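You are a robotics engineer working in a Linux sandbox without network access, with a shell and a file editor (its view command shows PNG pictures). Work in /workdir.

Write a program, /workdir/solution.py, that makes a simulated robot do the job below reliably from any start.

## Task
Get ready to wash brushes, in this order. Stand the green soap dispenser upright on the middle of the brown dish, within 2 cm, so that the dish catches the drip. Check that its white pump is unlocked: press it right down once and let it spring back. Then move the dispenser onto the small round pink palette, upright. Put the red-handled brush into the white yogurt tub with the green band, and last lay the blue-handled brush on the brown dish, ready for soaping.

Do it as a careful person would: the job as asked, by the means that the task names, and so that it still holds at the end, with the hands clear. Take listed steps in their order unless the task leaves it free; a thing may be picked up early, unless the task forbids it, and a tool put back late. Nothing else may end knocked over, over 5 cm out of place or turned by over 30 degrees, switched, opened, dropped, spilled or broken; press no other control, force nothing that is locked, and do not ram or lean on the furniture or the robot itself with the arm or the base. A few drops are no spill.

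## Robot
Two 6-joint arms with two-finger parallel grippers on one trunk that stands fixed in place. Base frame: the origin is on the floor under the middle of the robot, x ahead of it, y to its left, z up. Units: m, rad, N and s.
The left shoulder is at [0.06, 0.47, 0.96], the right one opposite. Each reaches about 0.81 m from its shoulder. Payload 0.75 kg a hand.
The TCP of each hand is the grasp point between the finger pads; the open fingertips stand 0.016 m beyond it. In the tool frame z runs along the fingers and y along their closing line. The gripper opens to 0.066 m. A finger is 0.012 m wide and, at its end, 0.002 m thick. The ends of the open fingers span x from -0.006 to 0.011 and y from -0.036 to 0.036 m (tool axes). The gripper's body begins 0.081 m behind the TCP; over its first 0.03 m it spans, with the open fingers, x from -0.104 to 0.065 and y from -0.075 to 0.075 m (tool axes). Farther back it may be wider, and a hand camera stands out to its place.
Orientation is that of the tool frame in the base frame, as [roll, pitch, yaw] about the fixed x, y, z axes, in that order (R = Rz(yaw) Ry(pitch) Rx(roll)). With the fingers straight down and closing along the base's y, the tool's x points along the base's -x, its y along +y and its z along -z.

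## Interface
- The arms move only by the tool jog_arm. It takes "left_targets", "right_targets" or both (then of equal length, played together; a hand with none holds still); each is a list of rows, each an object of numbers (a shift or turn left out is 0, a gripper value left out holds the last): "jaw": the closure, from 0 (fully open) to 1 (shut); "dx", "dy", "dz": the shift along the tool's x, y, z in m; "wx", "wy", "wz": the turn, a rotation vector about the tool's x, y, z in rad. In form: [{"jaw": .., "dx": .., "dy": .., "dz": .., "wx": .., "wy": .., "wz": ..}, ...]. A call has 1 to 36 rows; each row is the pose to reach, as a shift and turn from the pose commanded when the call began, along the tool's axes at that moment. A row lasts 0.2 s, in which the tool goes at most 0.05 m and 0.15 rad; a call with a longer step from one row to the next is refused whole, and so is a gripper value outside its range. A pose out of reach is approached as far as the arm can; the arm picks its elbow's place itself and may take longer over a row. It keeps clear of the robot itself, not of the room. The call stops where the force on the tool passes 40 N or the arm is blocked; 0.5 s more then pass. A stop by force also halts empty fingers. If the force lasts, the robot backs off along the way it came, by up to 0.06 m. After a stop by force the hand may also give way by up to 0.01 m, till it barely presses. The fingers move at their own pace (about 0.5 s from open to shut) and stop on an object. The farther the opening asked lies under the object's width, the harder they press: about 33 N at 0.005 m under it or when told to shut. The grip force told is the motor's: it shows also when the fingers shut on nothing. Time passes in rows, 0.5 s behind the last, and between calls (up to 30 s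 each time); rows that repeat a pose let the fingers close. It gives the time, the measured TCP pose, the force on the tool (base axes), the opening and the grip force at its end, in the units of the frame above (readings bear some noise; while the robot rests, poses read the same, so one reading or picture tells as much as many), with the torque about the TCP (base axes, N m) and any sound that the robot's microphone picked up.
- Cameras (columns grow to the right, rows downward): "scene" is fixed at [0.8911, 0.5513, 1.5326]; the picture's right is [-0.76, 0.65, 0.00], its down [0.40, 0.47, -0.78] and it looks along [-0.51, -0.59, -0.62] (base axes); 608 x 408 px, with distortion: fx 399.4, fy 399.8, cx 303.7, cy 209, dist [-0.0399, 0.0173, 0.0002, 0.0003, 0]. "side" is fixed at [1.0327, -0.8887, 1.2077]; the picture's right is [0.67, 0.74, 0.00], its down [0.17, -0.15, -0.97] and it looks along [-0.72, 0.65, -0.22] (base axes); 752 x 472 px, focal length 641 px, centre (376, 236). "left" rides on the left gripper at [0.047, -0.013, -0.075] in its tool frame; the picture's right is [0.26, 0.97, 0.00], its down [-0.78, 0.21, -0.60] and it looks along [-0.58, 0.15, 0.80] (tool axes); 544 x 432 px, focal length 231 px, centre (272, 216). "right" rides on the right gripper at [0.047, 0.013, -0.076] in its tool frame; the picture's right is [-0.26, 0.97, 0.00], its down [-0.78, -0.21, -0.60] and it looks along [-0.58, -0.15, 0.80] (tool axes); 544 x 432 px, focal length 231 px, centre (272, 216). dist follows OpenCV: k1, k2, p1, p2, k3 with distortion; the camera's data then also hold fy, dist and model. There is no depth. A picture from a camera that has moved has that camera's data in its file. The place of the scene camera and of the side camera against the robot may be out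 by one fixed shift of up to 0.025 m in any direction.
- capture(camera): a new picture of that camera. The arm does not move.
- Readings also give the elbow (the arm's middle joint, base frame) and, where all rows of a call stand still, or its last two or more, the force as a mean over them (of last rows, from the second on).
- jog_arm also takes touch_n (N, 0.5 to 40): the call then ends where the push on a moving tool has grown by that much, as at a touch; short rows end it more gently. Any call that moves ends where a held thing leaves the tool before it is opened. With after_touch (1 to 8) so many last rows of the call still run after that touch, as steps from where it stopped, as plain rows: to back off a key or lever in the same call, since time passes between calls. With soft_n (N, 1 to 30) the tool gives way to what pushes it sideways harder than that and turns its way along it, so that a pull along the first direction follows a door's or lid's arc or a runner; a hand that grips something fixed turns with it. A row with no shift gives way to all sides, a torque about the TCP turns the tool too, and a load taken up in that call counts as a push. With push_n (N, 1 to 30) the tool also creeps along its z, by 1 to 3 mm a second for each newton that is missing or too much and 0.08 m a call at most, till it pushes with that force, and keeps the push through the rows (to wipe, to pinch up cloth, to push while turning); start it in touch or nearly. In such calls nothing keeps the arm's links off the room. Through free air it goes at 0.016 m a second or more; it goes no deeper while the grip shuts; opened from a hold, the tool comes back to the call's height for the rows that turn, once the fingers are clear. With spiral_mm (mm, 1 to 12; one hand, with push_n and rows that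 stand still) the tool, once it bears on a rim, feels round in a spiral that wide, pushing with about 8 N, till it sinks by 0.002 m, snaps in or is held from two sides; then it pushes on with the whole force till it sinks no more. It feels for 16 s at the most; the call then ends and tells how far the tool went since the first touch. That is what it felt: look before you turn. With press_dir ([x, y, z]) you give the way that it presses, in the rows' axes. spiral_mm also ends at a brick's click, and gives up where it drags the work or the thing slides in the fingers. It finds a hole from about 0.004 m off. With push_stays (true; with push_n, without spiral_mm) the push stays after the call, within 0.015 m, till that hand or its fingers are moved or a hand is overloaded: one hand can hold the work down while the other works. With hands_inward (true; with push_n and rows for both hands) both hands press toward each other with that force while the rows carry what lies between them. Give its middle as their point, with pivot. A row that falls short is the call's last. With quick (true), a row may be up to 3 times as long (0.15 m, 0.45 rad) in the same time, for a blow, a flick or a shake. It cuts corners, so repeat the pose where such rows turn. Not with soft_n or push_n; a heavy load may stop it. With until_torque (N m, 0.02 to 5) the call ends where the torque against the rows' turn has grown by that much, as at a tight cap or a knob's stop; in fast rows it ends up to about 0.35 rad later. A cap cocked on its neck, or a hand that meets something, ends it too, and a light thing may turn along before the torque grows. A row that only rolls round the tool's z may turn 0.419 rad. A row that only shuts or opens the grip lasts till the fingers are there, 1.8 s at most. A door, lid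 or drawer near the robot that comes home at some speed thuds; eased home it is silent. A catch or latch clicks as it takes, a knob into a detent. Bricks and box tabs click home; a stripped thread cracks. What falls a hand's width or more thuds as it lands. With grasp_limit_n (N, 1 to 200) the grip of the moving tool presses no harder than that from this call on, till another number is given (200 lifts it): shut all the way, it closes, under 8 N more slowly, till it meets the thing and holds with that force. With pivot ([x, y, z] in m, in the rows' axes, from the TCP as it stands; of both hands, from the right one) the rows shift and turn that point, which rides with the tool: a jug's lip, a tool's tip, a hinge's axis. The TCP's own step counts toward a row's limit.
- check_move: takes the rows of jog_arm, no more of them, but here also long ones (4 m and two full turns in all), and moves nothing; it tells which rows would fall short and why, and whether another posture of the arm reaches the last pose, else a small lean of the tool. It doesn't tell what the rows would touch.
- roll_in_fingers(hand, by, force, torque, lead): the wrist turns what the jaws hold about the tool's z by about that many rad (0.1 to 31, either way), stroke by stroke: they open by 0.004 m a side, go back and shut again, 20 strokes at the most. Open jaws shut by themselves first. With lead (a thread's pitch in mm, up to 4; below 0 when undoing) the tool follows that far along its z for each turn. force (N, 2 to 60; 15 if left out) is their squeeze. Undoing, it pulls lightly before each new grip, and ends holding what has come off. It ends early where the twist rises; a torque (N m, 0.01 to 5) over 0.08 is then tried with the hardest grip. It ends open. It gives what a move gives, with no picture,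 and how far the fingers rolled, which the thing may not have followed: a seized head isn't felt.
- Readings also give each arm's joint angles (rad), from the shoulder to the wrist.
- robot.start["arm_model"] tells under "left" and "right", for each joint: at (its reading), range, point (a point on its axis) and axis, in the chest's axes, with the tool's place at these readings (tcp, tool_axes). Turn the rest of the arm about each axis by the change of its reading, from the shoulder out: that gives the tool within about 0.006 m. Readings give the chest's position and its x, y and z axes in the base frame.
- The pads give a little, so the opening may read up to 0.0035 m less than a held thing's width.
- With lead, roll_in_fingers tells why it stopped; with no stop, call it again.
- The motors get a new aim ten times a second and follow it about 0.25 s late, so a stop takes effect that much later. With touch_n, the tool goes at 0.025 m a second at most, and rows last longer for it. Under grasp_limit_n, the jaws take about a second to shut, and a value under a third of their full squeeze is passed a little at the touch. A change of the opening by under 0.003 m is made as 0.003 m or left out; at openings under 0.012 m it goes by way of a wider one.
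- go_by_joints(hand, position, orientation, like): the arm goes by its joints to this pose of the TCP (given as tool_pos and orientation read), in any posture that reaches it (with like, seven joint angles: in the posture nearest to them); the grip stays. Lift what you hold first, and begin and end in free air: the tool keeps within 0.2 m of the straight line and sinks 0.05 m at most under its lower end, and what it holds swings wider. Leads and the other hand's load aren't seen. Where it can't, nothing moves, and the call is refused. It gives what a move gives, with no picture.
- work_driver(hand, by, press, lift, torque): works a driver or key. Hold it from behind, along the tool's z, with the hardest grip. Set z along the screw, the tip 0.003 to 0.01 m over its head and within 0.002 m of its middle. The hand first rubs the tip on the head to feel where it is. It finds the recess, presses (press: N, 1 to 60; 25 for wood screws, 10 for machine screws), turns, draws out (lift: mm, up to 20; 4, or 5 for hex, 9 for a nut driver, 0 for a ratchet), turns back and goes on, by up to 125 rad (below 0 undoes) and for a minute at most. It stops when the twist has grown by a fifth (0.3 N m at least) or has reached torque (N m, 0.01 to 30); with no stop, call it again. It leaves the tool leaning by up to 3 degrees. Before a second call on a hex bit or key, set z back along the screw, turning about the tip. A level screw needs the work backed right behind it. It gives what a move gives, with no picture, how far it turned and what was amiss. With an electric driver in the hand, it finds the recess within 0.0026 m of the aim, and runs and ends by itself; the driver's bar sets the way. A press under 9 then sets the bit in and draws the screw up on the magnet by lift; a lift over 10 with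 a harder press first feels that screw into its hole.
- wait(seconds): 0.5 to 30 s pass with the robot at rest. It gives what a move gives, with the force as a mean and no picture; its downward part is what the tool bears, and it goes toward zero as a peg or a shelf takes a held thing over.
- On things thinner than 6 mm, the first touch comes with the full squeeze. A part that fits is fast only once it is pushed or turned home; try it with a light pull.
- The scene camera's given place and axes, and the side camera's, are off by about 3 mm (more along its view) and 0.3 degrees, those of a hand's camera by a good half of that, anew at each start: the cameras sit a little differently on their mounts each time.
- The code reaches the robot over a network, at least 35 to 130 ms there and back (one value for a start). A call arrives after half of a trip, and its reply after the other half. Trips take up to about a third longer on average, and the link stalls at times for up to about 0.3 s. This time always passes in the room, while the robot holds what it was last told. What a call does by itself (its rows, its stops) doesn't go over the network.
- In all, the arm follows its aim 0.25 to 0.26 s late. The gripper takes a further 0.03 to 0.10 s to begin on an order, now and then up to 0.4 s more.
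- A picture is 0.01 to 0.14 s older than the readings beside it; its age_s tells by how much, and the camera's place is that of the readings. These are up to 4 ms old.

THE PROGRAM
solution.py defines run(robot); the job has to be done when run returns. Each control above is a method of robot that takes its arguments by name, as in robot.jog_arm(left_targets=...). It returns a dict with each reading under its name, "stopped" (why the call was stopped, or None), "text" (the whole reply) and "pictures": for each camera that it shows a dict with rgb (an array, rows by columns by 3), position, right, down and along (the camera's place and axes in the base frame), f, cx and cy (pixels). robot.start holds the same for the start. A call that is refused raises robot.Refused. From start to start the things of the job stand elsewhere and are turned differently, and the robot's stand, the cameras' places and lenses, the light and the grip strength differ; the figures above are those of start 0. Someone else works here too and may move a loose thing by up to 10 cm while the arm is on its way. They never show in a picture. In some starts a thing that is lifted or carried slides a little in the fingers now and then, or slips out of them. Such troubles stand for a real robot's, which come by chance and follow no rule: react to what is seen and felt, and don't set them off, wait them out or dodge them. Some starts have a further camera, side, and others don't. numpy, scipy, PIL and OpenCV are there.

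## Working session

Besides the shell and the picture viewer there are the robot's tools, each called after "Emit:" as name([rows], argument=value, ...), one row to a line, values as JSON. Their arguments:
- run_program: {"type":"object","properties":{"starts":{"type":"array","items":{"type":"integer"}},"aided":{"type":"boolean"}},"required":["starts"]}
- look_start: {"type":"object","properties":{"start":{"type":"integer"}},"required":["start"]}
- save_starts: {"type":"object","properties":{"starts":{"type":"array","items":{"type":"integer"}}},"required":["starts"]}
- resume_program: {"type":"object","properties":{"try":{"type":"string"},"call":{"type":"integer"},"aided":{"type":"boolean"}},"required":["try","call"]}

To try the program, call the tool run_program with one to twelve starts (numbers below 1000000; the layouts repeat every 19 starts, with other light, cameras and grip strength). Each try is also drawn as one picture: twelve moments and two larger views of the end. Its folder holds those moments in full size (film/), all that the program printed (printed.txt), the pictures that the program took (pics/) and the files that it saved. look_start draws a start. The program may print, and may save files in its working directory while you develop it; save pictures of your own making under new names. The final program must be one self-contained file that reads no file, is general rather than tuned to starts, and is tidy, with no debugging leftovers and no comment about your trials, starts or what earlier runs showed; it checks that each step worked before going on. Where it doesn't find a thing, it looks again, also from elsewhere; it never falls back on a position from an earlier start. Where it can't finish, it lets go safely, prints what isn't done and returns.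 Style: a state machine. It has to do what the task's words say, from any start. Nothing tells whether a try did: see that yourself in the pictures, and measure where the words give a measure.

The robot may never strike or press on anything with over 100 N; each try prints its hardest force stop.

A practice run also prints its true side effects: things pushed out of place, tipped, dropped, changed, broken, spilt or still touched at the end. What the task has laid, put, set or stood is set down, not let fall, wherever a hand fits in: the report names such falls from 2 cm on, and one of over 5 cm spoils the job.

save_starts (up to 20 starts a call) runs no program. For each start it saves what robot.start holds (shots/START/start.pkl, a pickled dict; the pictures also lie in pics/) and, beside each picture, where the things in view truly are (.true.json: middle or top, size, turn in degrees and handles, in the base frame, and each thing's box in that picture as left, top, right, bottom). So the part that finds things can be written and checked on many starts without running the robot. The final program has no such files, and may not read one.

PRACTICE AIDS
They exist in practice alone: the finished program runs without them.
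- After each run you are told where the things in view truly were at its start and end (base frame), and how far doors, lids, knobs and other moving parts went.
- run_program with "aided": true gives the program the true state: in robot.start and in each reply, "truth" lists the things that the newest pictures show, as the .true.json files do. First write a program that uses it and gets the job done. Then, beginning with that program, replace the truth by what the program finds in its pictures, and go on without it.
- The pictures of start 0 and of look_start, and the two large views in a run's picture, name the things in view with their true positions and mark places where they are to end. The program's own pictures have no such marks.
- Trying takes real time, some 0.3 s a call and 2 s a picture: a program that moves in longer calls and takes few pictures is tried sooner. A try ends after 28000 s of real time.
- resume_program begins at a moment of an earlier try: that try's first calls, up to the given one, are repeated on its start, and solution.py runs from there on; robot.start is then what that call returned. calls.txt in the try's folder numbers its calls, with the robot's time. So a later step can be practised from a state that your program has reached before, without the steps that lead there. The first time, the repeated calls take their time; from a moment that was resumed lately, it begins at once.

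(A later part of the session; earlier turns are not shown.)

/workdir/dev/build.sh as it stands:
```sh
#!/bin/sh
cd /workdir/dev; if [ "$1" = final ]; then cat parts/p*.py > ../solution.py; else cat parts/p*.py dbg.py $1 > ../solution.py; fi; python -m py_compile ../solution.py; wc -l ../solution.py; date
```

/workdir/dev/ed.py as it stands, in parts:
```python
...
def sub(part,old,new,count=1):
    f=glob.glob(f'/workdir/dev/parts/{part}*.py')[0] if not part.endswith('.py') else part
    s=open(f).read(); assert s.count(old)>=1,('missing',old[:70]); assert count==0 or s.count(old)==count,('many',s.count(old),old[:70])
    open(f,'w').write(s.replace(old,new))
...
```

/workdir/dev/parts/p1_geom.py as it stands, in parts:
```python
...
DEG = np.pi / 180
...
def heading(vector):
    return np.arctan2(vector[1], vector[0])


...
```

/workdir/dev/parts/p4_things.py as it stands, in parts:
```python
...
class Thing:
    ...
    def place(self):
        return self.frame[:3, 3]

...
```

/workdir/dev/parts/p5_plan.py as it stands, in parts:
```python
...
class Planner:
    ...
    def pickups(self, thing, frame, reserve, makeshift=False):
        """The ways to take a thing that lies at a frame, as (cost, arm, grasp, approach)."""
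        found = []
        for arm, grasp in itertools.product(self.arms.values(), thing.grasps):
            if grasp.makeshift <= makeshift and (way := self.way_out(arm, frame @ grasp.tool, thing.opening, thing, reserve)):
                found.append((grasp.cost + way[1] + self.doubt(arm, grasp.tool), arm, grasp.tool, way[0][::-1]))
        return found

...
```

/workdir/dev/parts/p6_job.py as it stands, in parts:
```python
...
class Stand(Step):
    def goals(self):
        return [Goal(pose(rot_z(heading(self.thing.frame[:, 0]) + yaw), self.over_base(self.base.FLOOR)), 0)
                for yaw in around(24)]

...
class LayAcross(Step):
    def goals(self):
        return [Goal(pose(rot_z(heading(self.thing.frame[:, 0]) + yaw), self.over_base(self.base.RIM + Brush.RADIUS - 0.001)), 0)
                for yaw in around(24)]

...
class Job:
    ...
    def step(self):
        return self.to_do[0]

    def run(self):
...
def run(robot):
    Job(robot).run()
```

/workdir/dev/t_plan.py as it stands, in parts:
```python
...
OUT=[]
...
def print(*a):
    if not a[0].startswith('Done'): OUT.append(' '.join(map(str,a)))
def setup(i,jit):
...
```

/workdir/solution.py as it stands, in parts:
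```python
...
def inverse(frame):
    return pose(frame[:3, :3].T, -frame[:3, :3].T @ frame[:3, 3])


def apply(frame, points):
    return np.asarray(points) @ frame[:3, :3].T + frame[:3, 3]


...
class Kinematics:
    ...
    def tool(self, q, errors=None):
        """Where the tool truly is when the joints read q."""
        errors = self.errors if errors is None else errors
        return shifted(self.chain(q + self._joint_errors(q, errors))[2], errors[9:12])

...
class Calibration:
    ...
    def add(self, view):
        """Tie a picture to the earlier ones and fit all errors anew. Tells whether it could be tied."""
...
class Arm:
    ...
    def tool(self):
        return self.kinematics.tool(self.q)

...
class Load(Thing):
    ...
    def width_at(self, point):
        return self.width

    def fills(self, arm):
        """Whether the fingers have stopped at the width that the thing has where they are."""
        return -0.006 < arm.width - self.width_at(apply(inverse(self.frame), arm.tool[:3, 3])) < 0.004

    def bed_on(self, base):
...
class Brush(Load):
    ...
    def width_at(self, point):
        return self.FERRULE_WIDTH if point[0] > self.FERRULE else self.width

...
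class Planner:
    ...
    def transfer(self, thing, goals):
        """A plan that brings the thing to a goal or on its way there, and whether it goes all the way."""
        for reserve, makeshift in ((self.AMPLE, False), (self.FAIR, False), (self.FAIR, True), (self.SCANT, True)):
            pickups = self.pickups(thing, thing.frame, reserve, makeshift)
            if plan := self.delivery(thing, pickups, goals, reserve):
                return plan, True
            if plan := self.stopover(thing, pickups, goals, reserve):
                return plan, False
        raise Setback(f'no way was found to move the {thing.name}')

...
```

```bash
cd /workdir/dev; cat parts/p6*.py; cat dbg.py
```

```text
# ---------------------------------------------------------------- the steps

class Step:
    """Bring a thing to a base."""

    def __init__(self, words, thing, base):
        self.words, self.thing, self.base = words, thing, base

    def offset(self, point=(0, 0, 0)):
        """How far a point of the thing is from the base's middle, and how high over the table."""
        point = apply(self.thing.frame, point)
        return norm(point[:2] - self.base.place[:2]), point[2] - TABLE_Z

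    def over_base(self, height):
        return np.r_[self.base.place[:2], TABLE_Z + height]

    def find_result(self, views):
        """Find the thing after it has been let go."""
        self.thing.find(views, 0.25)


class Stand(Step):
    def goals(self):
        return [Goal(pose(rot_z(heading(self.thing.frame[:, 0]) + yaw), self.over_base(self.base.FLOOR)), 0)
                for yaw in around(24)]

    def holds(self):
        aside, height = self.offset()
        return aside < 0.012 and abs(height - self.base.FLOOR) < 0.008 and self.thing.frame[2, 2] > np.cos(4 * DEG)


class Press(Stand):
    pass


class LayAcross(Step):
    def goals(self):
        return [Goal(pose(rot_z(heading(self.thing.frame[:, 0]) + yaw), self.over_base(self.base.RIM + Brush.RADIUS - 0.001)), 0)
                for yaw in around(24)]

    def holds(self):
        aside, height = self.offset()
        ends = [self.offset((end, 0, 0))[1] for end in (-Brush.HALF, Brush.HALF)]
        return aside < 0.025 and height < self.base.RIM + 0.02 and min(ends) > 0.015


class PutIn(Step):
    def leaning(self, tip, yaw, lean, spin=0.0):
        return pose(rot_z(yaw) @ rot_y(np.pi / 2 - lean) @ rot_x(spin), tip) @ pose(place=(-Brush.HALF, 0, 0))

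    def goals(self):
        """Bristles down on the floor, leaning nearly as it will rest against the rim."""
        return [Goal(self.leaning(self.over_base(self.base.FLOOR + 0.006) + 0.05 * lean * rot_z(yaw)[:, 0], yaw, lean, spin),
                     cost + 0.5 * abs(np.sin(spin)))
                for lean, cost in ((27 * DEG, 0), (15 * DEG, 1)) for yaw in around(16) for spin in around(8)]

    def holds(self):
        return any(aside < 0.055 and height < 0.065
                   for aside, height in (self.offset((end, 0, 0)) for end in (-Brush.HALF, Brush.HALF)))

    def find_result(self, views):
        tips = self.over_base(self.base.FLOOR) + rings((0, .012), (0, .026), (0, .04), count=12)
        rim = self.over_base(self.base.RIM) + rings((0, .046), count=60)
        frames = [self.leaning(tip, heading(tip - rest), np.arctan2(norm((tip - rest)[:2]), rest[2] - tip[2]))
                  for tip in tips for rest in rim]
        fit_inside = functools.partial(self.thing.fit, slack=(0.005, 0.005, 0.005, 0.06, 0.06, 0.06))
        self.thing.adopt(self.thing.best_fit(np.array(frames), views, fit_inside))
        if not self.thing.seen and (elsewhere := self.thing.search(views, 0.3)).grade >= self.thing.SURE_GRADE:
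            self.thing.adopt(elsewhere)


# ---------------------------------------------------------------- the state machine

State = enum.Enum('State', 'CALIBRATE SEARCH CHOOSE TAKE CARRY AIM SET_DOWN PRESS CHECK RECOVER GIVE_UP END')


class Job:
    """Each state is a method of the same name that returns the next state."""

    # Poses from which the left hand looks over the table: x, y, z, and yaw, pitch, roll in degrees.
    SURVEY = [(.45, .30, 1.08, -30, 90, 80), (.47, .18, 1.07, -35, 80, 0), (.38, .25, 1.04, -40, 60, 0)]
    SEARCH = [(.36, .16, 1.08, -10, 90, 0), (.50, .23, 1.07, -20, 75, 0), (.40, .38, 1.06, -60, 75, 0), (.33, .18, 1.04, 10, 65, 0)]
    MOST_TRIES = 16
    MOST_CHECKS = 3

    def __init__(self, robot):
        self.link = Link(robot)
        self.arms = {hand: Arm(self.link, hand) for hand in HANDS}
        self.calibration = Calibration({hand: arm.kinematics for hand, arm in self.arms.items()})
        self.things = []
        dispenser, tub, dish, palette = (kind(self.things) for kind in (Dispenser, Tub, Dish, Palette))
        self.brushes = red, blue = Brush(self.things, 'red'), Brush(self.things, 'blue')
        self.things += [dispenser, tub, dish, palette, red, blue]
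        self.room = Room(self.things)
        self.planner = Planner(self.arms, self.room)
        self.lasting = [Stand('stand the dispenser on the palette', dispenser, palette),
                        PutIn('put the red brush into the tub', red, tub),
                        LayAcross('lay the blue brush on the dish', blue, dish)]
        self.to_do = [Stand('stand the dispenser on the dish', dispenser, dish),
                      Press('press the pump and let it spring back', dispenser, dish), *self.lasting]
        self.tries, self.checks = 0, 0
        self.plan, self.held = None, None
        self.direct = True                          # whether the plan ends on the step's base, not on the table

    @property
    def step(self):
        return self.to_do[0]

    def run(self):
        state = State.CALIBRATE
        while state is not State.END:
            try:
                state = getattr(self, state.name.lower())()
            except (Setback, self.link.robot.Refused) as trouble:
                print(f'Setback: {trouble}.')
                state = State.END if state is State.GIVE_UP else State.RECOVER
        for step in self.to_do:
            print(f'Not done: {step.words}.')

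    # ---- seeing and moving

    def view(self, camera, picture=None):
        arm = self.arms.get(camera)
        view = View(camera, picture or self.link.call('capture', camera=camera)['pictures'][camera], arm)
        self.calibration.place(view, learn=not (self.held and arm is self.plan.arm))
        view.mask_arms([other.body() for other in self.arms.values() if other is not arm])
        return view

    def look(self, *cameras, ignored=None):
        """Take pictures and bring the places of the things up to date."""
        for view in self.calibration.views:
            view.archive()
        views = [self.view(camera) for camera in ('scene', *cameras)]
        finders = {step.thing: step.find_result for step in self.lasting if step not in self.to_do}
        for thing in self.things:
            if thing is not ignored:
                finders.get(thing, thing.find)(views)
        return views

    def go(self, arm, q):
        path = self.planner.transit(arm, q)
        if path is None:
            raise Setback(f'the {arm.hand} arm has no free way')
        arm.follow(path, width=OPENING)

    def overlook(self, x, y, z, yaw, pitch, roll):
        """Bring both hands as far as they get toward mirrored poses over the table, the one nearer to the middle first."""
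        for arm in sorted(self.arms.values(), key=lambda arm: arm.tool[1, 3] * arm.side):
            tool = pose(pointing(arm.side * yaw * DEG, pitch * DEG, arm.side * roll * DEG), (x, arm.side * y, z))
            with contextlib.suppress(Setback):
                self.go(arm, arm.kinematics.joints(tool))

    def look_around(self):
        """Look from one place over the table after another."""
        for place in self.SEARCH + self.SURVEY:
            self.overlook(*place)
            yield self.look(*HANDS)

    def watch(self, elsewhere=False):
        """Post the idle hand so that it sees the thing where the plan will bring it."""
        plan = self.plan
        target = apply(plan.arm.kinematics.tool(plan.carry[-1]) @ inverse(plan.grasp), self.step.thing.skin.mean(0))
        path = self.planner.lookout(plan, target, elsewhere)
        if path is None:
            raise Setback('the idle arm cannot make way')
        self.arms[OTHER[plan.arm.hand]].follow(path, width=OPENING)

    def draw_near(self, width, *cameras):
        """Go to the start of the planned approach and look. Tells whether the plan is still good."""
        plan, thing, base = self.plan, self.step.thing, self.step.base
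        before = thing.frame, base.frame
        self.watch()
        self.go(plan.arm, plan.approach[0])
        self.look(*cameras)
        if not thing.seen:
            raise Setback(f'the {thing.name} is not in sight')
        blocked = self.planner.clearance(plan.arm, plan.approach, width, [thing]).min() < -0.003
        return not (thing.has_left(before[0]) or base.has_left(before[1]) or blocked)

    def has_moved(self, thing, camera):
        """Take a last look at a thing before the fingers shut or open."""
        expected = thing.frame
        thing.find([self.view('scene'), self.view(camera)])
        if thing.has_left(expected):
            return True
        thing.frame = expected
        return False

    def withdraw(self, arm, width):
        """Open the hand and draw it straight back."""
        arm.load, self.held = 0.0, None
        arm.grip(width)
        back = -self.planner.STAND_OFF * arm.tool[:3, 2]
        for shift in (back, back / 2, 0.04 * UP):
            if arm.kinematics.line(arm.tool, shifted(arm.tool, shift)) is not None:
                return arm.line(shifted(arm.tool, shift), learn=False)

    def replan(self):
        """Plan on from where the held thing is: to its goal, or else to any free place on the table."""
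        arm, thing = self.plan.arm, self.held
        holding = [(0, arm, inverse(thing.frame) @ arm.tool, arm.q[None])]
        if self.direct:
            goals = [Goal(frame, cost + min(2, 5 * norm(gap(frame, self.plan.goal)[3:]))) for frame, cost in self.step.goals()]
        else:
            goals = [Goal(self.plan.goal, 0)] if self.room.has_space(thing, self.plan.goal, 0.01) else []
        plan = self.planner.delivery(thing, holding, goals, 0)
        for goals in () if plan else itertools.islice(self.planner.free_spots(thing, thing.place), 30):
            if plan := self.planner.delivery(thing, holding, goals, 0):
                self.direct = False
                break
        if not plan:
            raise Setback(f'no place was found for the {thing.name}')
        self.plan = plan

    def hand_is_empty(self):
        return self.plan.arm.width < 0.004

    def finish_step(self):
        print(f'Done: {self.to_do.pop(0).words}.')
        self.tries, self.planner.failed = 0, []

    # ---- states

    def calibrate(self):
        """Look over the table from several places, and from more until all things are found."""
        views = [self.view(camera, self.link.robot.start['pictures'][camera]) for camera in ('scene', *HANDS)]
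        for places in (self.SURVEY, *([place] for place in self.SEARCH)):
            for place in places:
                self.overlook(*place)
                views += [self.view(hand) for hand in HANDS]
            views[0] = self.view('scene')
            for thing in self.things:
                thing.find(views)
            if all(thing.seen for thing in self.things):
                self.room.map_clutter(views)
                for brush in self.brushes:
                    brush.map_decoys(views)
                return State.CHOOSE
        print('Not found:', ', '.join(thing.name for thing in self.things if not thing.seen))
        return State.GIVE_UP

    def search(self):
        """Look from one place after another until the things of the present step are found."""
        step = self.step
        for views in self.look_around():
            self.room.carve(views)
            if not step.thing.seen:
                step.find_result(views)
            for thing in (step.base, step.thing):
                if not thing.seen:
                    thing.find(views, np.inf)
            if step.thing.seen and step.base.seen:
                return State.CHOOSE
        print('Not found:', ', '.join(thing.name for thing in (step.thing, step.base) if not thing.seen))
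        return State.GIVE_UP

    def choose(self):
        """Tick off the present step if it holds, or plan the next move for it."""
        self.plan = None
        if not self.to_do:
            return State.CHECK
        step = self.step
        if step.thing.seen and step.base.seen and step.holds() and not isinstance(step, Press):
            self.finish_step()
            return State.CHOOSE
        self.tries += 1
        if self.tries > self.MOST_TRIES:
            return State.GIVE_UP
        if isinstance(step, Press) and step.holds():
            self.plan = self.planner.press(step.thing)
            return State.PRESS
        self.plan, self.direct = self.planner.transfer(step.thing, step.goals())
        return State.TAKE

    def take(self):
        arm, thing = self.plan.arm, self.step.thing
        if not self.draw_near(thing.opening, arm.hand):
            return State.CHOOSE
        tool = off_table(thing.frame @ self.plan.grasp, thing.opening)
        arm.settle(shifted(tool, -0.018 * tool[:3, 2]), width=thing.opening)
        arm.line(tool, 0.008, learn=False)
        arm.ease_off()
        if self.has_moved(thing, arm.hand):
            raise Setback(f'the {thing.name} has moved')
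        arm.grip(thing.width, squeeze=True)
        if not thing.fills(arm):
            raise Setback(f'the fingers missed the {thing.name}')
        self.held, arm.load = thing, thing.weight
        self.plan = self.plan._replace(grasp=inverse(thing.frame) @ arm.tool)
        self.replan()
        return State.CARRY

    def carry(self):
        self.plan.arm.follow(self.plan.carry, 0.02)
        return State.AIM

    def aim(self):
        """See how the thing sits in the hand and where its goal is now. What has slid down to rest is taken anew."""
        arm, step = self.plan.arm, self.step
        if self.hand_is_empty():
            raise Setback(f'the {step.thing.name} has slipped out')
        step.thing.frame = arm.tool @ inverse(self.plan.grasp)
        for looks_left in reversed(range(3)):
            step.thing.find_in_hand(self.look(*HANDS, ignored=step.thing), arm.tool)
            if step.thing.seen and (step.base.seen or not self.direct):
                break
            if looks_left:
                self.watch(elsewhere=True)
        if step.thing.seen and not step.thing.fills(arm) and not step.thing.has_left(step.thing.at_rest(step.thing.frame), 0.005):
            self.withdraw(arm, step.thing.opening)
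            return State.CHOOSE
        self.direct &= step.base.seen
        self.replan()
        if apart(arm.tool, arm.kinematics.tool(self.plan.carry[-1]), 0.05) < 0.03:
            return State.SET_DOWN
        self.tries += 1
        return State.CARRY if self.tries <= self.MOST_TRIES else State.GIVE_UP

    def set_down(self):
        arm, thing, step = self.plan.arm, self.held, self.step
        tool = off_table(self.plan.goal @ self.plan.grasp, thing.opening)
        arm.settle(arm.kinematics.tool(self.plan.carry[-1]), 0.003)
        arm.settle(shifted(tool, 0.01 * UP))
        arm.line(tool, 0.005, learn=False)
        arm.load = 0.0
        arm.line(shifted(tool, -0.001 * UP), 0.005, learn=False)
        thing.frame = self.plan.goal
        if self.direct and self.has_moved(step.base, OTHER[arm.hand]):
            arm.load = thing.weight
            raise Setback(f'the {step.base.name} has moved')
        self.withdraw(arm, thing.opening)
        step.find_result(self.look(*HANDS, ignored=thing))
        return State.CHOOSE if thing.seen and (step.base.seen or not self.direct) else State.SEARCH

    def press(self):
        """Lean on the pump harder and harder until it goes no deeper, then let it up."""
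        arm, step = self.plan.arm, self.step
        dispenser = step.thing
        if not (self.draw_near(0, *HANDS) and step.holds()):
            return State.CHOOSE
        tool = dispenser.frame @ self.plan.grasp
        arm.settle(shifted(tool, 0.012 * UP), width=0)
        arm.line(tool, 0.005, learn=False)
        depths = [0.0] * 4
        with contextlib.suppress(ForceStop):
            for force in range(4, 35, 2):
                arm.bear_down(shifted(tool, -(depths[-1] + 0.001) * UP), force)
                depths.append(max(depths[-1], tool[2, 3] - arm.tool[2, 3]))
                bottomed = depths[-1] > 0.7 * dispenser.STROKE and depths[-1] - depths[-5] < 0.001
                if bottomed or depths[-1] > 1.8 * dispenser.STROKE or norm(arm.reading('ft_force')) > 37:
                    break
        arm.load /= 2
        arm.line(arm.tool, learn=False)
        arm.load = 0.0
        arm.line(shifted(tool, 0.015 * UP), 0.005, learn=False)
        if not 0.7 < depths[-1] / dispenser.STROKE < 1.8:
            raise Setback('the pump was not pressed right down')
        self.withdraw(arm, OPENING)
        if not any(dispenser.seen and dispenser.pump_is_up(views) for views in itertools.chain([self.look(*HANDS)], self.look_around())):
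            raise Setback('the pump has not sprung back')
        self.finish_step()
        return State.CHOOSE

    def check(self):
        """With the hands clear, see that everything still holds."""
        unseen = list(self.lasting)
        for _ in self.look_around():
            unseen = [step for step in unseen if not step.thing.seen]
            if not unseen:
                break
        self.to_do = [step for step in self.lasting if step in unseen or not step.holds()]
        self.checks += 1
        if not self.to_do:
            return State.END
        return State.SEARCH if self.checks < self.MOST_CHECKS else State.GIVE_UP

    def recover(self):
        """Go on with a thing that is still held; otherwise free the hand and look again."""
        self.tries += 1
        if self.held and not self.hand_is_empty():
            return State.AIM if self.tries <= self.MOST_TRIES else State.GIVE_UP
        plan, self.plan = self.plan, None
        if plan:
            thing = self.step.thing
            if self.held:
                thing.frame, thing.seen = thing.at_rest(plan.arm.tool @ inverse(plan.grasp)), False
            else:
                self.planner.failed.append(plan)
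            self.withdraw(plan.arm, thing.opening)
        if self.tries > self.MOST_TRIES or any(thing.frame is None for thing in self.things):
            return State.GIVE_UP
        return State.SEARCH if self.to_do else State.CHECK

    def give_up(self):
        """Lower what is held until it rests, let go and clear the table."""
        if self.held:
            arm, thing = self.plan.arm, self.held
            skin = apply(arm.tool @ inverse(self.plan.grasp), thing.skin)
            drop = next((drop for drop in np.arange(0, 0.5, 0.002)
                         if min(self.room.gaps(skin - drop * UP, [thing]).min(), skin[:, 2].min() - drop - TABLE_Z) < 0), 0)
            with contextlib.suppress(Setback):
                arm.line(shifted(arm.tool, -drop * UP), 0.008, learn=False)
            self.withdraw(arm, thing.opening)
        for arm in self.arms.values():
            self.go(arm, arm.rest)
        return State.END


def run(robot):
    Job(robot).run()


import pickle, time, builtins
LOG=[]; TRUE={}; JOB=[]
NAMES={'soap dispenser':'soap dispenser','yogurt tub':'yogurt tub','brown dish':'glazed dish','pink palette':'round palette','red brush':'wash brush','blue brush':'glaze brush'}
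NOTE=open('notes.txt','w'); STREAM=open('log.pkl','wb')
np.set_printoptions(precision=4,suppress=True,linewidth=200)
def note(*a): builtins.print(len(LOG)-1,*a,file=NOTE,flush=True)
def print(*a):
    note('PRINT',*a)
    if not a[0].startswith('Done'): builtins.print(len(LOG)-1,*a)
def mm(v): return '('+' '.join('%.1f'%(x*1e3) for x in np.atleast_1d(v))+')'
_call=Link.call
def _logged(self,control,**k):
    r=_call(self,control,**k); LOG.append(0); pickle.dump((control,k,r),STREAM); STREAM.flush()
    for t in [t for t in r.get('truth',[]) if t['name'] in NAMES.values() or 'pump' in t['name']] if control=='capture' else []:
        o=TRUE.get(t['name']); TRUE[t['name']]=t
        if o and (norm(np.subtract(o['centre'],t['centre']))>.0025 and 'pump' not in t['name'] or abs((o.get('now') or 0)-(t.get('now') or 0))>.0002): note('    TRUE',t['name'],t['centre'],t.get('yaw'),t.get('tilt'),t.get('foot_top_z'),t.get('now'))
    for l in r['text'].split('\n'):
        if r.get('stopped') and 'stop' in l.lower() or 'sound' in l.lower() or 'hear' in l.lower(): note('   TEXT',l[:200])
    return r
Link.call=_logged
def _wrap(cls,name,before=None,after=None):
    f=getattr(cls,name)
    def g(self,*a,**k):
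        if before: before(self,*a,**k)
        r=f(self,*a,**k)
        if after: after(self,r,*a,**k)
        return r
    setattr(cls,name,g)
for _s in State:
    if _s.name!='END': _wrap(Job,_s.name.lower(),before=lambda self,n=_s.name: (note('STATE',n,'t=%.0f cpu=%.0f wall=%.0f'%(self.link.readings['t'],time.process_time(),time.time()-T0)),SNAP.append((len(LOG)-1,n,[t.frame for t in self.things]))))
SNAP=[]
def _found(self,r,fit):
    g=fit.grade
    t=TRUE.get(NAMES[self.name]); s=''
    SNAP.append((len(LOG)-1,self.name,self.frame))
    if self.frame is not None:
        c=apply(self.frame,(0,0,{'s':.0685,'y':.064,'p':.006}.get(self.name[0],.013*('dish' in self.name))))
        s='%s yaw %.0f tilt %.1f'%(mm(c),heading(self.frame[:,0])/DEG,np.arccos(min(1,self.frame[2,2]))/DEG)
        if t: s+=' err %s tyaw %s ttilt %s'%(mm(c-t['centre']),t['yaw'],t['tilt'])
    note('  find',self.name,'%.2f'%g,'' if self.seen else 'UNSEEN',s)
_wrap(Thing,'adopt',after=_found); _wrap(Load,'find_in_hand',before=lambda s,*a:setattr(s,'_b',s.frame),after=lambda s,g,*a:note('  in hand moved',mm(gap(s._b,s.frame))))
_wrap(Arm,'follow',after=lambda s,r,path,*a,**k: note('    move',s.hand[0],mm(s.tool[:3,3]),'miss',mm(gap(s.kinematics.tool(path[-1]),s.tool)),'F',s.reading('ft_force'),'load',s.load,'w',s.width))
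_wrap(Arm,'bear_down',after=lambda s,r,tool,f: note('    move',s.hand[0],mm(s.tool[:3,3]),'miss',mm(gap(tool,s.tool)),'F',s.reading('ft_force'),'load',s.load,'w',s.width))
_wrap(Arm,'grip',after=lambda s,r,*a,**k: note('    grip',s.hand[0],s.width,s.reading('grasp_force'),mm(s.tool[:3,3]),np.round(s.q,2)))
_wrap(Job,'choose',after=lambda s,r: s.plan and r.name in('TAKE','PRESS') and note('  plan',s.plan.arm.hand,'grasp',mm(s.plan.grasp[:3,3]),np.round(s.plan.grasp[:3,2],2),'goal',mm(s.plan.goal[:3,3]),np.round(s.plan.approach[-1],2),np.round(s.plan.retreat[0],2)))
CPU=[time.process_time()]
def _dog(*a,**k):
    if time.process_time()-CPU[0]>400 or len(LOG)>900: raise RuntimeError('watchdog')
_wrap(Room,'gaps',before=_dog); _wrap(Kinematics,'loads',before=None) if 0 else None; _wrap(Link,'call',before=_dog,after=lambda *a,**k:CPU.__setitem__(0,time.process_time()))
import threading, faulthandler, os
def _kill():
    faulthandler.dump_traceback(NOTE); NOTE.flush(); os._exit(3)
_T=threading.Timer(9000,_kill); _T.daemon=True; _T.start()
_run=run; T0=time.time()
def run(robot):
    LOG.append(0); pickle.dump(('start',{},robot.start),STREAM); TRUE.update({t['name']:t for t in robot.start.get('truth',[])})
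    try: _run(robot)
    finally: note('END wall=%.0f,%dMB'%(time.time()-T0,__import__('resource').getrusage(0).ru_maxrss//1024)); pickle.dump(SNAP,open('snap.pkl','wb'))
```

```bash
cd /workdir/dev; ./build.sh final; cat tp.sh t_plan.py; cat ed.py; cat sm.py; awk 'length>120{c++} END{print c" lines over 120"}' ../solution.py; awk '{if(length>m)m=length} END{print m}' ../solution.py; python -m pyflakes ../solution.py 2>&1 | head
```

```text
1796 ../solution.py
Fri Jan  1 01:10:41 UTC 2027
#!/bin/sh
cd /workdir/dev; export OMP_NUM_THREADS=1 OPENBLAS_NUM_THREADS=1
timeout 540 python t_plan.py $1 "range($2,$3,2)" > o1 2>&1 & timeout 540 python t_plan.py $1 "range($2+1,$3,2)" > o2 2>&1; wait; sort -n o1 o2 | sed 's/s:\(.\) x-\?0 p/\1/g; s/ m0\.[0-9]*//g'
"""Runs the whole state machine on a kinematic mock with perfect perception."""
exec(open('lib.py').read())
class Mock:
    Refused=Refused
    def __init__(s,start): s.start=start; s.r=dict(start); s.K=kins(start); s.n=0; s.rows=0
    def go_by_joints(s,**k): return dict(s.r,stopped=None,text='')
def fake_follow(self,path,pace=0.03,learn=True,width=None):
    T=self.kinematics.chain(path[-1])[2]; r=self.link.readings; self.link.robot.n+=1
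    r[self.hand+'_tool_pos']=T[:3,3]; r[self.hand+'_orientation']=Rotation.from_matrix(T[:3,:3]).as_euler('xyz')
    if width is not None: r[self.hand+'_grip_width']=width
Arm.follow=fake_follow
def fake_grip(self,w,squeeze=False): t=J.step.thing if squeeze else 0; self.link.readings[self.hand+'_grip_width']=t.width_at(apply(inverse(t.frame),self.tool[:3,3])) if squeeze else w
Arm.grip=fake_grip
Job.view=lambda *a:None
import warnings; warnings.simplefilter('ignore')
def find(self,*a,**k): self.seen=True; return 1
Thing.find=Load.find_in_hand=find; Brush.map_decoys=lambda *a:0; PutIn.find_result=lambda *a:1; Dispenser.pump_is_up=lambda *a:True
def mc(self,v): self.table=CELLS[...,0]>.3
Room.map_clutter=mc; Room.carve=lambda *a:0
OUT=[]
_take=Job.take
def take(self):
    p=self.plan; t=self.to_do[0].thing; K=p.arm.kinematics
    hs=[apply(K.tool(q)@inverse(p.grasp),t.skin)[:,2].min()-TABLE_Z for q in p.carry]
    OUT.append('%s:%s x%.0f p%.0f>%.0f h%.0f m%.2f'%(t.name[:1],p.arm.hand[0].upper(),p.grasp[0,3]*1e3,-np.arcsin(K.tool(p.approach[-1])[2,2])/DEG,-np.arcsin(K.tool(p.retreat[0])[2,2])/DEG,max(hs)*1e3,min(K.margins(q).min() for q in p.carry)))
    return _take(self)
Job.take=take
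def press(self):
    p=self.plan; OUT.append('P:%s p%.0f'%(p.arm.hand[0].upper(),-np.arcsin(p.grasp[2,2])/DEG)); self.draw_near(0); self.finish_step(); return State.CHOOSE
Job.press=press
_lo=Planner.lookout
def lookout(self,plan,target,e=False):
    p=_lo(self,plan,target,e)
    if p is None or np.allclose(p[-1],self.arms[OTHER[plan.arm.hand]].rest): OUT.append('nolook')
    return p
Planner.lookout=lookout
import builtins
def print(*a):
    if not a[0].startswith('Done'): OUT.append(' '.join(map(str,a)))
def setup(i,jit):
    global J
    T=truth(i%40); J=Job(Mock(shot(i%40))); rng=np.random.default_rng(i)
    for t,n in zip(J.things,NAMES):
        d=T[n]; c=np.array(d['centre']); t.seen=True
        t.frame=pose(rot_z((d['yaw']+(180 if n==NAMES[0] else 0))*DEG*(t.turns>1)),[*c[:2],TABLE_Z])@t.rests[0]
    for t in J.things if jit else []:
        for _ in range(30):
            a=rng.uniform(0,7); F=nudged(t.frame,np.r_[jit*rng.uniform(.3,1)*rot_z(a)[:,0],0,0,rng.normal()*.4])
            sk=apply(F,t.skin)
            if J.room.gaps(sk,[t]).min()>.015 and F[0,3]>.34 and F[0,3]<.7: t.frame=F; break
    return J
if __name__=='__main__':
  jit=float(sys.argv[1])
  for i in eval(sys.argv[2]):
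    if len(truth(i%40))<7: continue
    setup(i,jit); OUT.clear(); t0=time.time(); J.run()
    builtins.print(i,'%.0fs'%(time.time()-t0),' | '.join(dict.fromkeys(OUT))[:420],flush=True)
import glob
def sub(part,old,new,count=1):
    f=glob.glob(f'/workdir/dev/parts/{part}*.py')[0] if not part.endswith('.py') else part
    s=open(f).read(); assert s.count(old)>=1,('missing',old[:70]); assert count==0 or s.count(old)==count,('many',s.count(old),old[:70])
    open(f,'w').write(s.replace(old,new))
def between(part,a,b,new):
    f=glob.glob(f'/workdir/dev/parts/{part}*.py')[0] if not part.endswith('.py') else part
    s=open(f).read(); assert s.count(a)==1,('start',s.count(a),a); i=s.index(a); j=s.index(b,i+1) if b else len(s)
    open(f,'w').write(s[:i]+new+s[j:])
import sys,glob,re
for d in sorted(sum([glob.glob(f'/workdir/runs/{a}*') for a in sys.argv[1:]],[]),key=lambda d:(d.split('_')[0],int(d.split('start')[-1]))):
    try: L=open(d+'/notes.txt').read().split('\n')
    except OSError: continue
    st=''.join({'CALIBRATE':'','SEARCH':'?','CHOOSE':'','TAKE':'t','CARRY':'c','AIM':'a','SET_DOWN':'s','PRESS':'p','CHECK':'k','RECOVER':'R','GIVE_UP':'G'}[l.split()[2]] if ' STATE ' in l else '|' if 'PRINT Done' in l else l.split()[2][0].upper() if ' plan ' in l else '' for l in L)
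    g={};bad=[]
    for l in L:
        m=re.match(r'(\d+) +find (\w+) \w+ (\S+) (UNSEEN)?',l)
        if m:
            e=re.search(r'err \((.*?)\)',l); e=max(abs(float(x)) for x in e[1].split()) if e else 0
            if m[4]: bad.append(f'{m[1]}:{m[2]}~{m[3]}')
            else: g.setdefault(m[2],[]).append(float(m[3]))
            if e>7 and not m[4]: bad.append(f'{m[1]}:{m[2]}ERR{e:.0f}@{m[3]}')
    print(d.split('/')[-1],st,L[-2].split()[-1],' '.join(f'{k[:2]}{min(v):.2f}' for k,v in g.items()))
    if bad: print('   ',' '.join(bad)[:330])
    for l in [l for l in L if 'PRINT' in l and 'Done' not in l or 'TEXT' in l and 'stop' not in l][:8]: print('   ',l[:170])
26 lines over 120
137
python3.13: No module named pyflakes
```

```bash
cd /workdir/dev; cat > x.py <<'E'
import sys; sys.argv=['x','0.1','[]']
exec(open('t_plan.py').read())
J=setup(53,0.1)
for t in J.things: builtins.print(t.name,t.place.round(3),round(heading(t.frame[:,0])/DEG))
J.run(); builtins.print(list(dict.fromkeys(OUT)))
d=J.things[0]; builtins.print(d.place, J.step.words)
for res in (J.planner.FAIR,J.planner.SCANT,0.0):
    builtins.print(res,len(J.planner.pickups(d,d.frame,res,True)),[len(J.planner.pickups(d,g.frame,res,True)) for g in J.step.goals()])
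E
OMP_NUM_THREADS=1 timeout 500 python x.py
```

```text
soap dispenser [ 0.607 -0.168  0.78 ] -70
yogurt tub [0.61  0.258 0.78 ] 12
brown dish [ 0.68 -0.    0.78] 41
pink palette [ 0.37  -0.034  0.78 ] 22
red brush [0.468 0.14  0.786] -91
blue brush [0.381 0.179 0.786] -107
['Setback: no way was found to move the soap dispenser.', 'Not done: stand the dispenser on the dish.', 'Not done: press the pump and let it spring back.', 'Not done: stand the dispenser on the palette.', 'Not done: put the red brush into the tub.', 'Not done: lay the blue brush on the dish.']
[ 0.6071 -0.1677  0.78  ] stand the dispenser on the dish
0.17 19 [0, 0, 0, 0, 0, 0, 0, 0, 0, 0, 0, 0, 0, 0, 0, 0, 0, 0, 0, 0, 0, 0, 0, 0]
0.06 23 [0, 0, 0, 0, 0, 0, 0, 0, 0, 0, 0, 0, 0, 0, 0, 0, 0, 0, 0, 0, 0, 0, 0, 0]
0.0 28 [2, 3, 4, 4, 4, 4, 4, 4, 4, 4, 3, 2, 2, 2, 2, 3, 0, 0, 0, 0, 3, 2, 2, 2]
```

```bash
cd /workdir/dev; cp -r parts parts_v3; cat > x2.py <<'E'
from ed import *
sub('p5',"""        for reserve, makeshift in ((self.AMPLE, False), (self.FAIR, False), (self.FAIR, True), (self.SCANT, True)):
""","""        choices = (self.AMPLE, False), (self.FAIR, False), (self.FAIR, True), (self.SCANT, True), (0, True)
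        for reserve, makeshift in choices:
""")
sub('p4',"""        \"\"\"Whether the fingers have stopped at the width that the thing has where they are.\"\"\"
        return -0.006 < arm.width - self.width_at(apply(inverse(self.frame), arm.tool[:3, 3])) < 0.004
""","""        \"\"\"Whether the fingers have stopped at a width that the thing has where they are.\"\"\"
        return self.width - 0.006 < arm.width < self.width_at(apply(inverse(self.frame), arm.tool[:3, 3])) + 0.004
""")
E
python x2.py; ./build.sh final; awk 'length>120{print FILENAME":"FNR": "$0}' parts/p*.py
cat > unused.py <<'E'
import ast,re,collections
s=open('/workdir/solution.py').read(); t=ast.parse(s)
words=collections.Counter(re.findall(r'[A-Za-z_]\w*',s))
names=set()
for n in ast.walk(t):
    if isinstance(n,(ast.FunctionDef,ast.ClassDef)): names.add(n.name)
    elif isinstance(n,ast.Name) and isinstance(n.ctx,ast.Store): names.add(n.id)
    elif isinstance(n,ast.Attribute) and isinstance(n.ctx,ast.Store): names.add(n.attr)
    elif isinstance(n,ast.alias): names.add(n.asname or n.name)
print('once:',[n for n in names if words[n]<2])
for f in ast.walk(t):
    if isinstance(f,ast.FunctionDef):
        st={n.id for n in ast.walk(f) if isinstance(n,ast.Name) and isinstance(n.ctx,ast.Store)}|{a.arg for a in f.args.args}
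        ld={n.id for n in ast.walk(f) if isinstance(n,ast.Name) and isinstance(n.ctx,ast.Load)}
        if st-ld-{'_','self'}: print(f.name,st-ld-{'_','self'})
E
python unused.py
```

```text
1797 ../solution.py
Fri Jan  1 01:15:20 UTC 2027
parts/p1_geom.py:217: FINGER = np.array([(-.081, -.03, .026, .04), (-.055, -.031, .024, .03), (-.03, -.024, .018, .02), (.016, -.006, .007, .002)])
parts/p1_geom.py:230:     rest = [(0, 0, -.145, .052), (0, 0, -.175, .05), (-.075, 0, -.115, .041), (.05, .013, -.086, .021), (.05, -.013, -.086, .021)]
parts/p2_view.py:55:                 cv2.circle(cover, self.project(centre).astype(int).tolist(), int(1.2 * radius * self.focal[0] / depth), 1, -1)
parts/p3_arm.py:162:         widths = [*np.linspace(self.width, width, int(abs(width - self.width) / 0.008) + 2)[1:]] + [0 if squeeze else width] * 3
parts/p4_things.py:48:     """For each outline point: how far out the picture's edge lies, how sure that is, and if it is clear of the robot."""
parts/p4_things.py:132:                 hidden |= (norm(start + nearest * level) < radius) & (np.maximum(norm(start), norm(start + level)) > radius)
parts/p4_things.py:334:     probes = [(rings((RIM, .047), (RIM, .03), count=12), ('grey',), 0.7), (rings((RIM, .072), count=16), ('grey',), -0.3),
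parts/p4_things.py:381:         sides = [(pitch, yaw, cost) for pitch, widest, cost in ((0, 165, 1), (10, 105, 0), (20, 90, 0), (30, 75, 0), (42, 60, 0))
parts/p4_things.py:385:                       cost + abs(pitch - 20) / 50 + max(0, abs(yaw) - 90) / 100, pitch < 0) for pitch, yaw, cost in sides]
parts/p5_plan.py:36:             self.clutter[covered, :self.LEVELS] &= np.cumsum(self.votes(columns, views, lambda view: view.bare), axis=1) == 0
parts/p5_plan.py:42:                       [thing.distance(points) for thing in self.things if thing not in ignored and thing.frame is not None], 0)
parts/p5_plan.py:100:         routes = [[]] + [[raised(start, a), raised(goal, b)] for a, b in ((.12, .12), (0, .3), (.3, 0), (.3, .3), (.5, .5))]
parts/p5_plan.py:136:         aside = min([np.zeros(3), *rings((0, 0.03), count=8)], key=lambda shift: lift(shifted(first, shift)) + 2 * norm(shift))
parts/p5_plan.py:158:                 options.append((20 * climb + 2 * abs(bow) + max(self.strain(arm, q) for q in over), np.vstack([rise, over])))
parts/p5_plan.py:167:             if grasp.makeshift <= makeshift and (way := self.way_out(arm, frame @ grasp.tool, thing.opening, thing, reserve)):
parts/p5_plan.py:195:         """For each free place on the table, nearest first, the goals that set the thing down there, upright or as it is."""
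parts/p5_plan.py:247:         sweep = np.vstack([plan.arm.kinematics.body(q, 0)[-30:] for q in np.vstack([plan.approach, plan.carry, plan.retreat])[::2]])
parts/p5_plan.py:252:             tool = pose(pointing(facing + turn * DEG, (pitch + 18) * DEG), target - distance * sight) @ pose(place=-CAMERA)
parts/p6_job.py:38:         return [Goal(pose(rot_z(heading(self.thing.frame[:, 0]) + yaw), self.over_base(self.base.RIM + Brush.RADIUS - 0.001)), 0)
parts/p6_job.py:53:         return [Goal(self.leaning(self.over_base(self.base.FLOOR + 0.006) + 0.05 * lean * rot_z(yaw)[:, 0], yaw, lean, spin),
parts/p6_job.py:82:     SEARCH = [(.36, .16, 1.08, -10, 90, 0), (.50, .23, 1.07, -20, 75, 0), (.40, .38, 1.06, -60, 75, 0), (.33, .18, 1.04, 10, 65, 0)]
parts/p6_job.py:147:         """Bring both hands as far as they get toward mirrored poses over the table, the one nearer to the middle first."""
parts/p6_job.py:203:             goals = [Goal(frame, cost + min(2, 5 * norm(gap(frame, self.plan.goal)[3:]))) for frame, cost in self.step.goals()]
parts/p6_job.py:309:         if step.thing.seen and not step.thing.fills(arm) and not step.thing.has_left(step.thing.at_rest(step.thing.frame), 0.005):
parts/p6_job.py:359:         if not any(dispenser.seen and dispenser.pump_is_up(views) for views in itertools.chain([self.look(*HANDS)], self.look_around())):
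parts/p6_job.py:400:                          if min(self.room.gaps(skin - drop * UP, [thing]).min(), skin[:, 2].min() - drop - TABLE_Z) < 0), 0)
once: ['aim', 'recover', 'calibrate', 'check', 'set_down', 'give_up', 'choose']
width_at {'point'}
```

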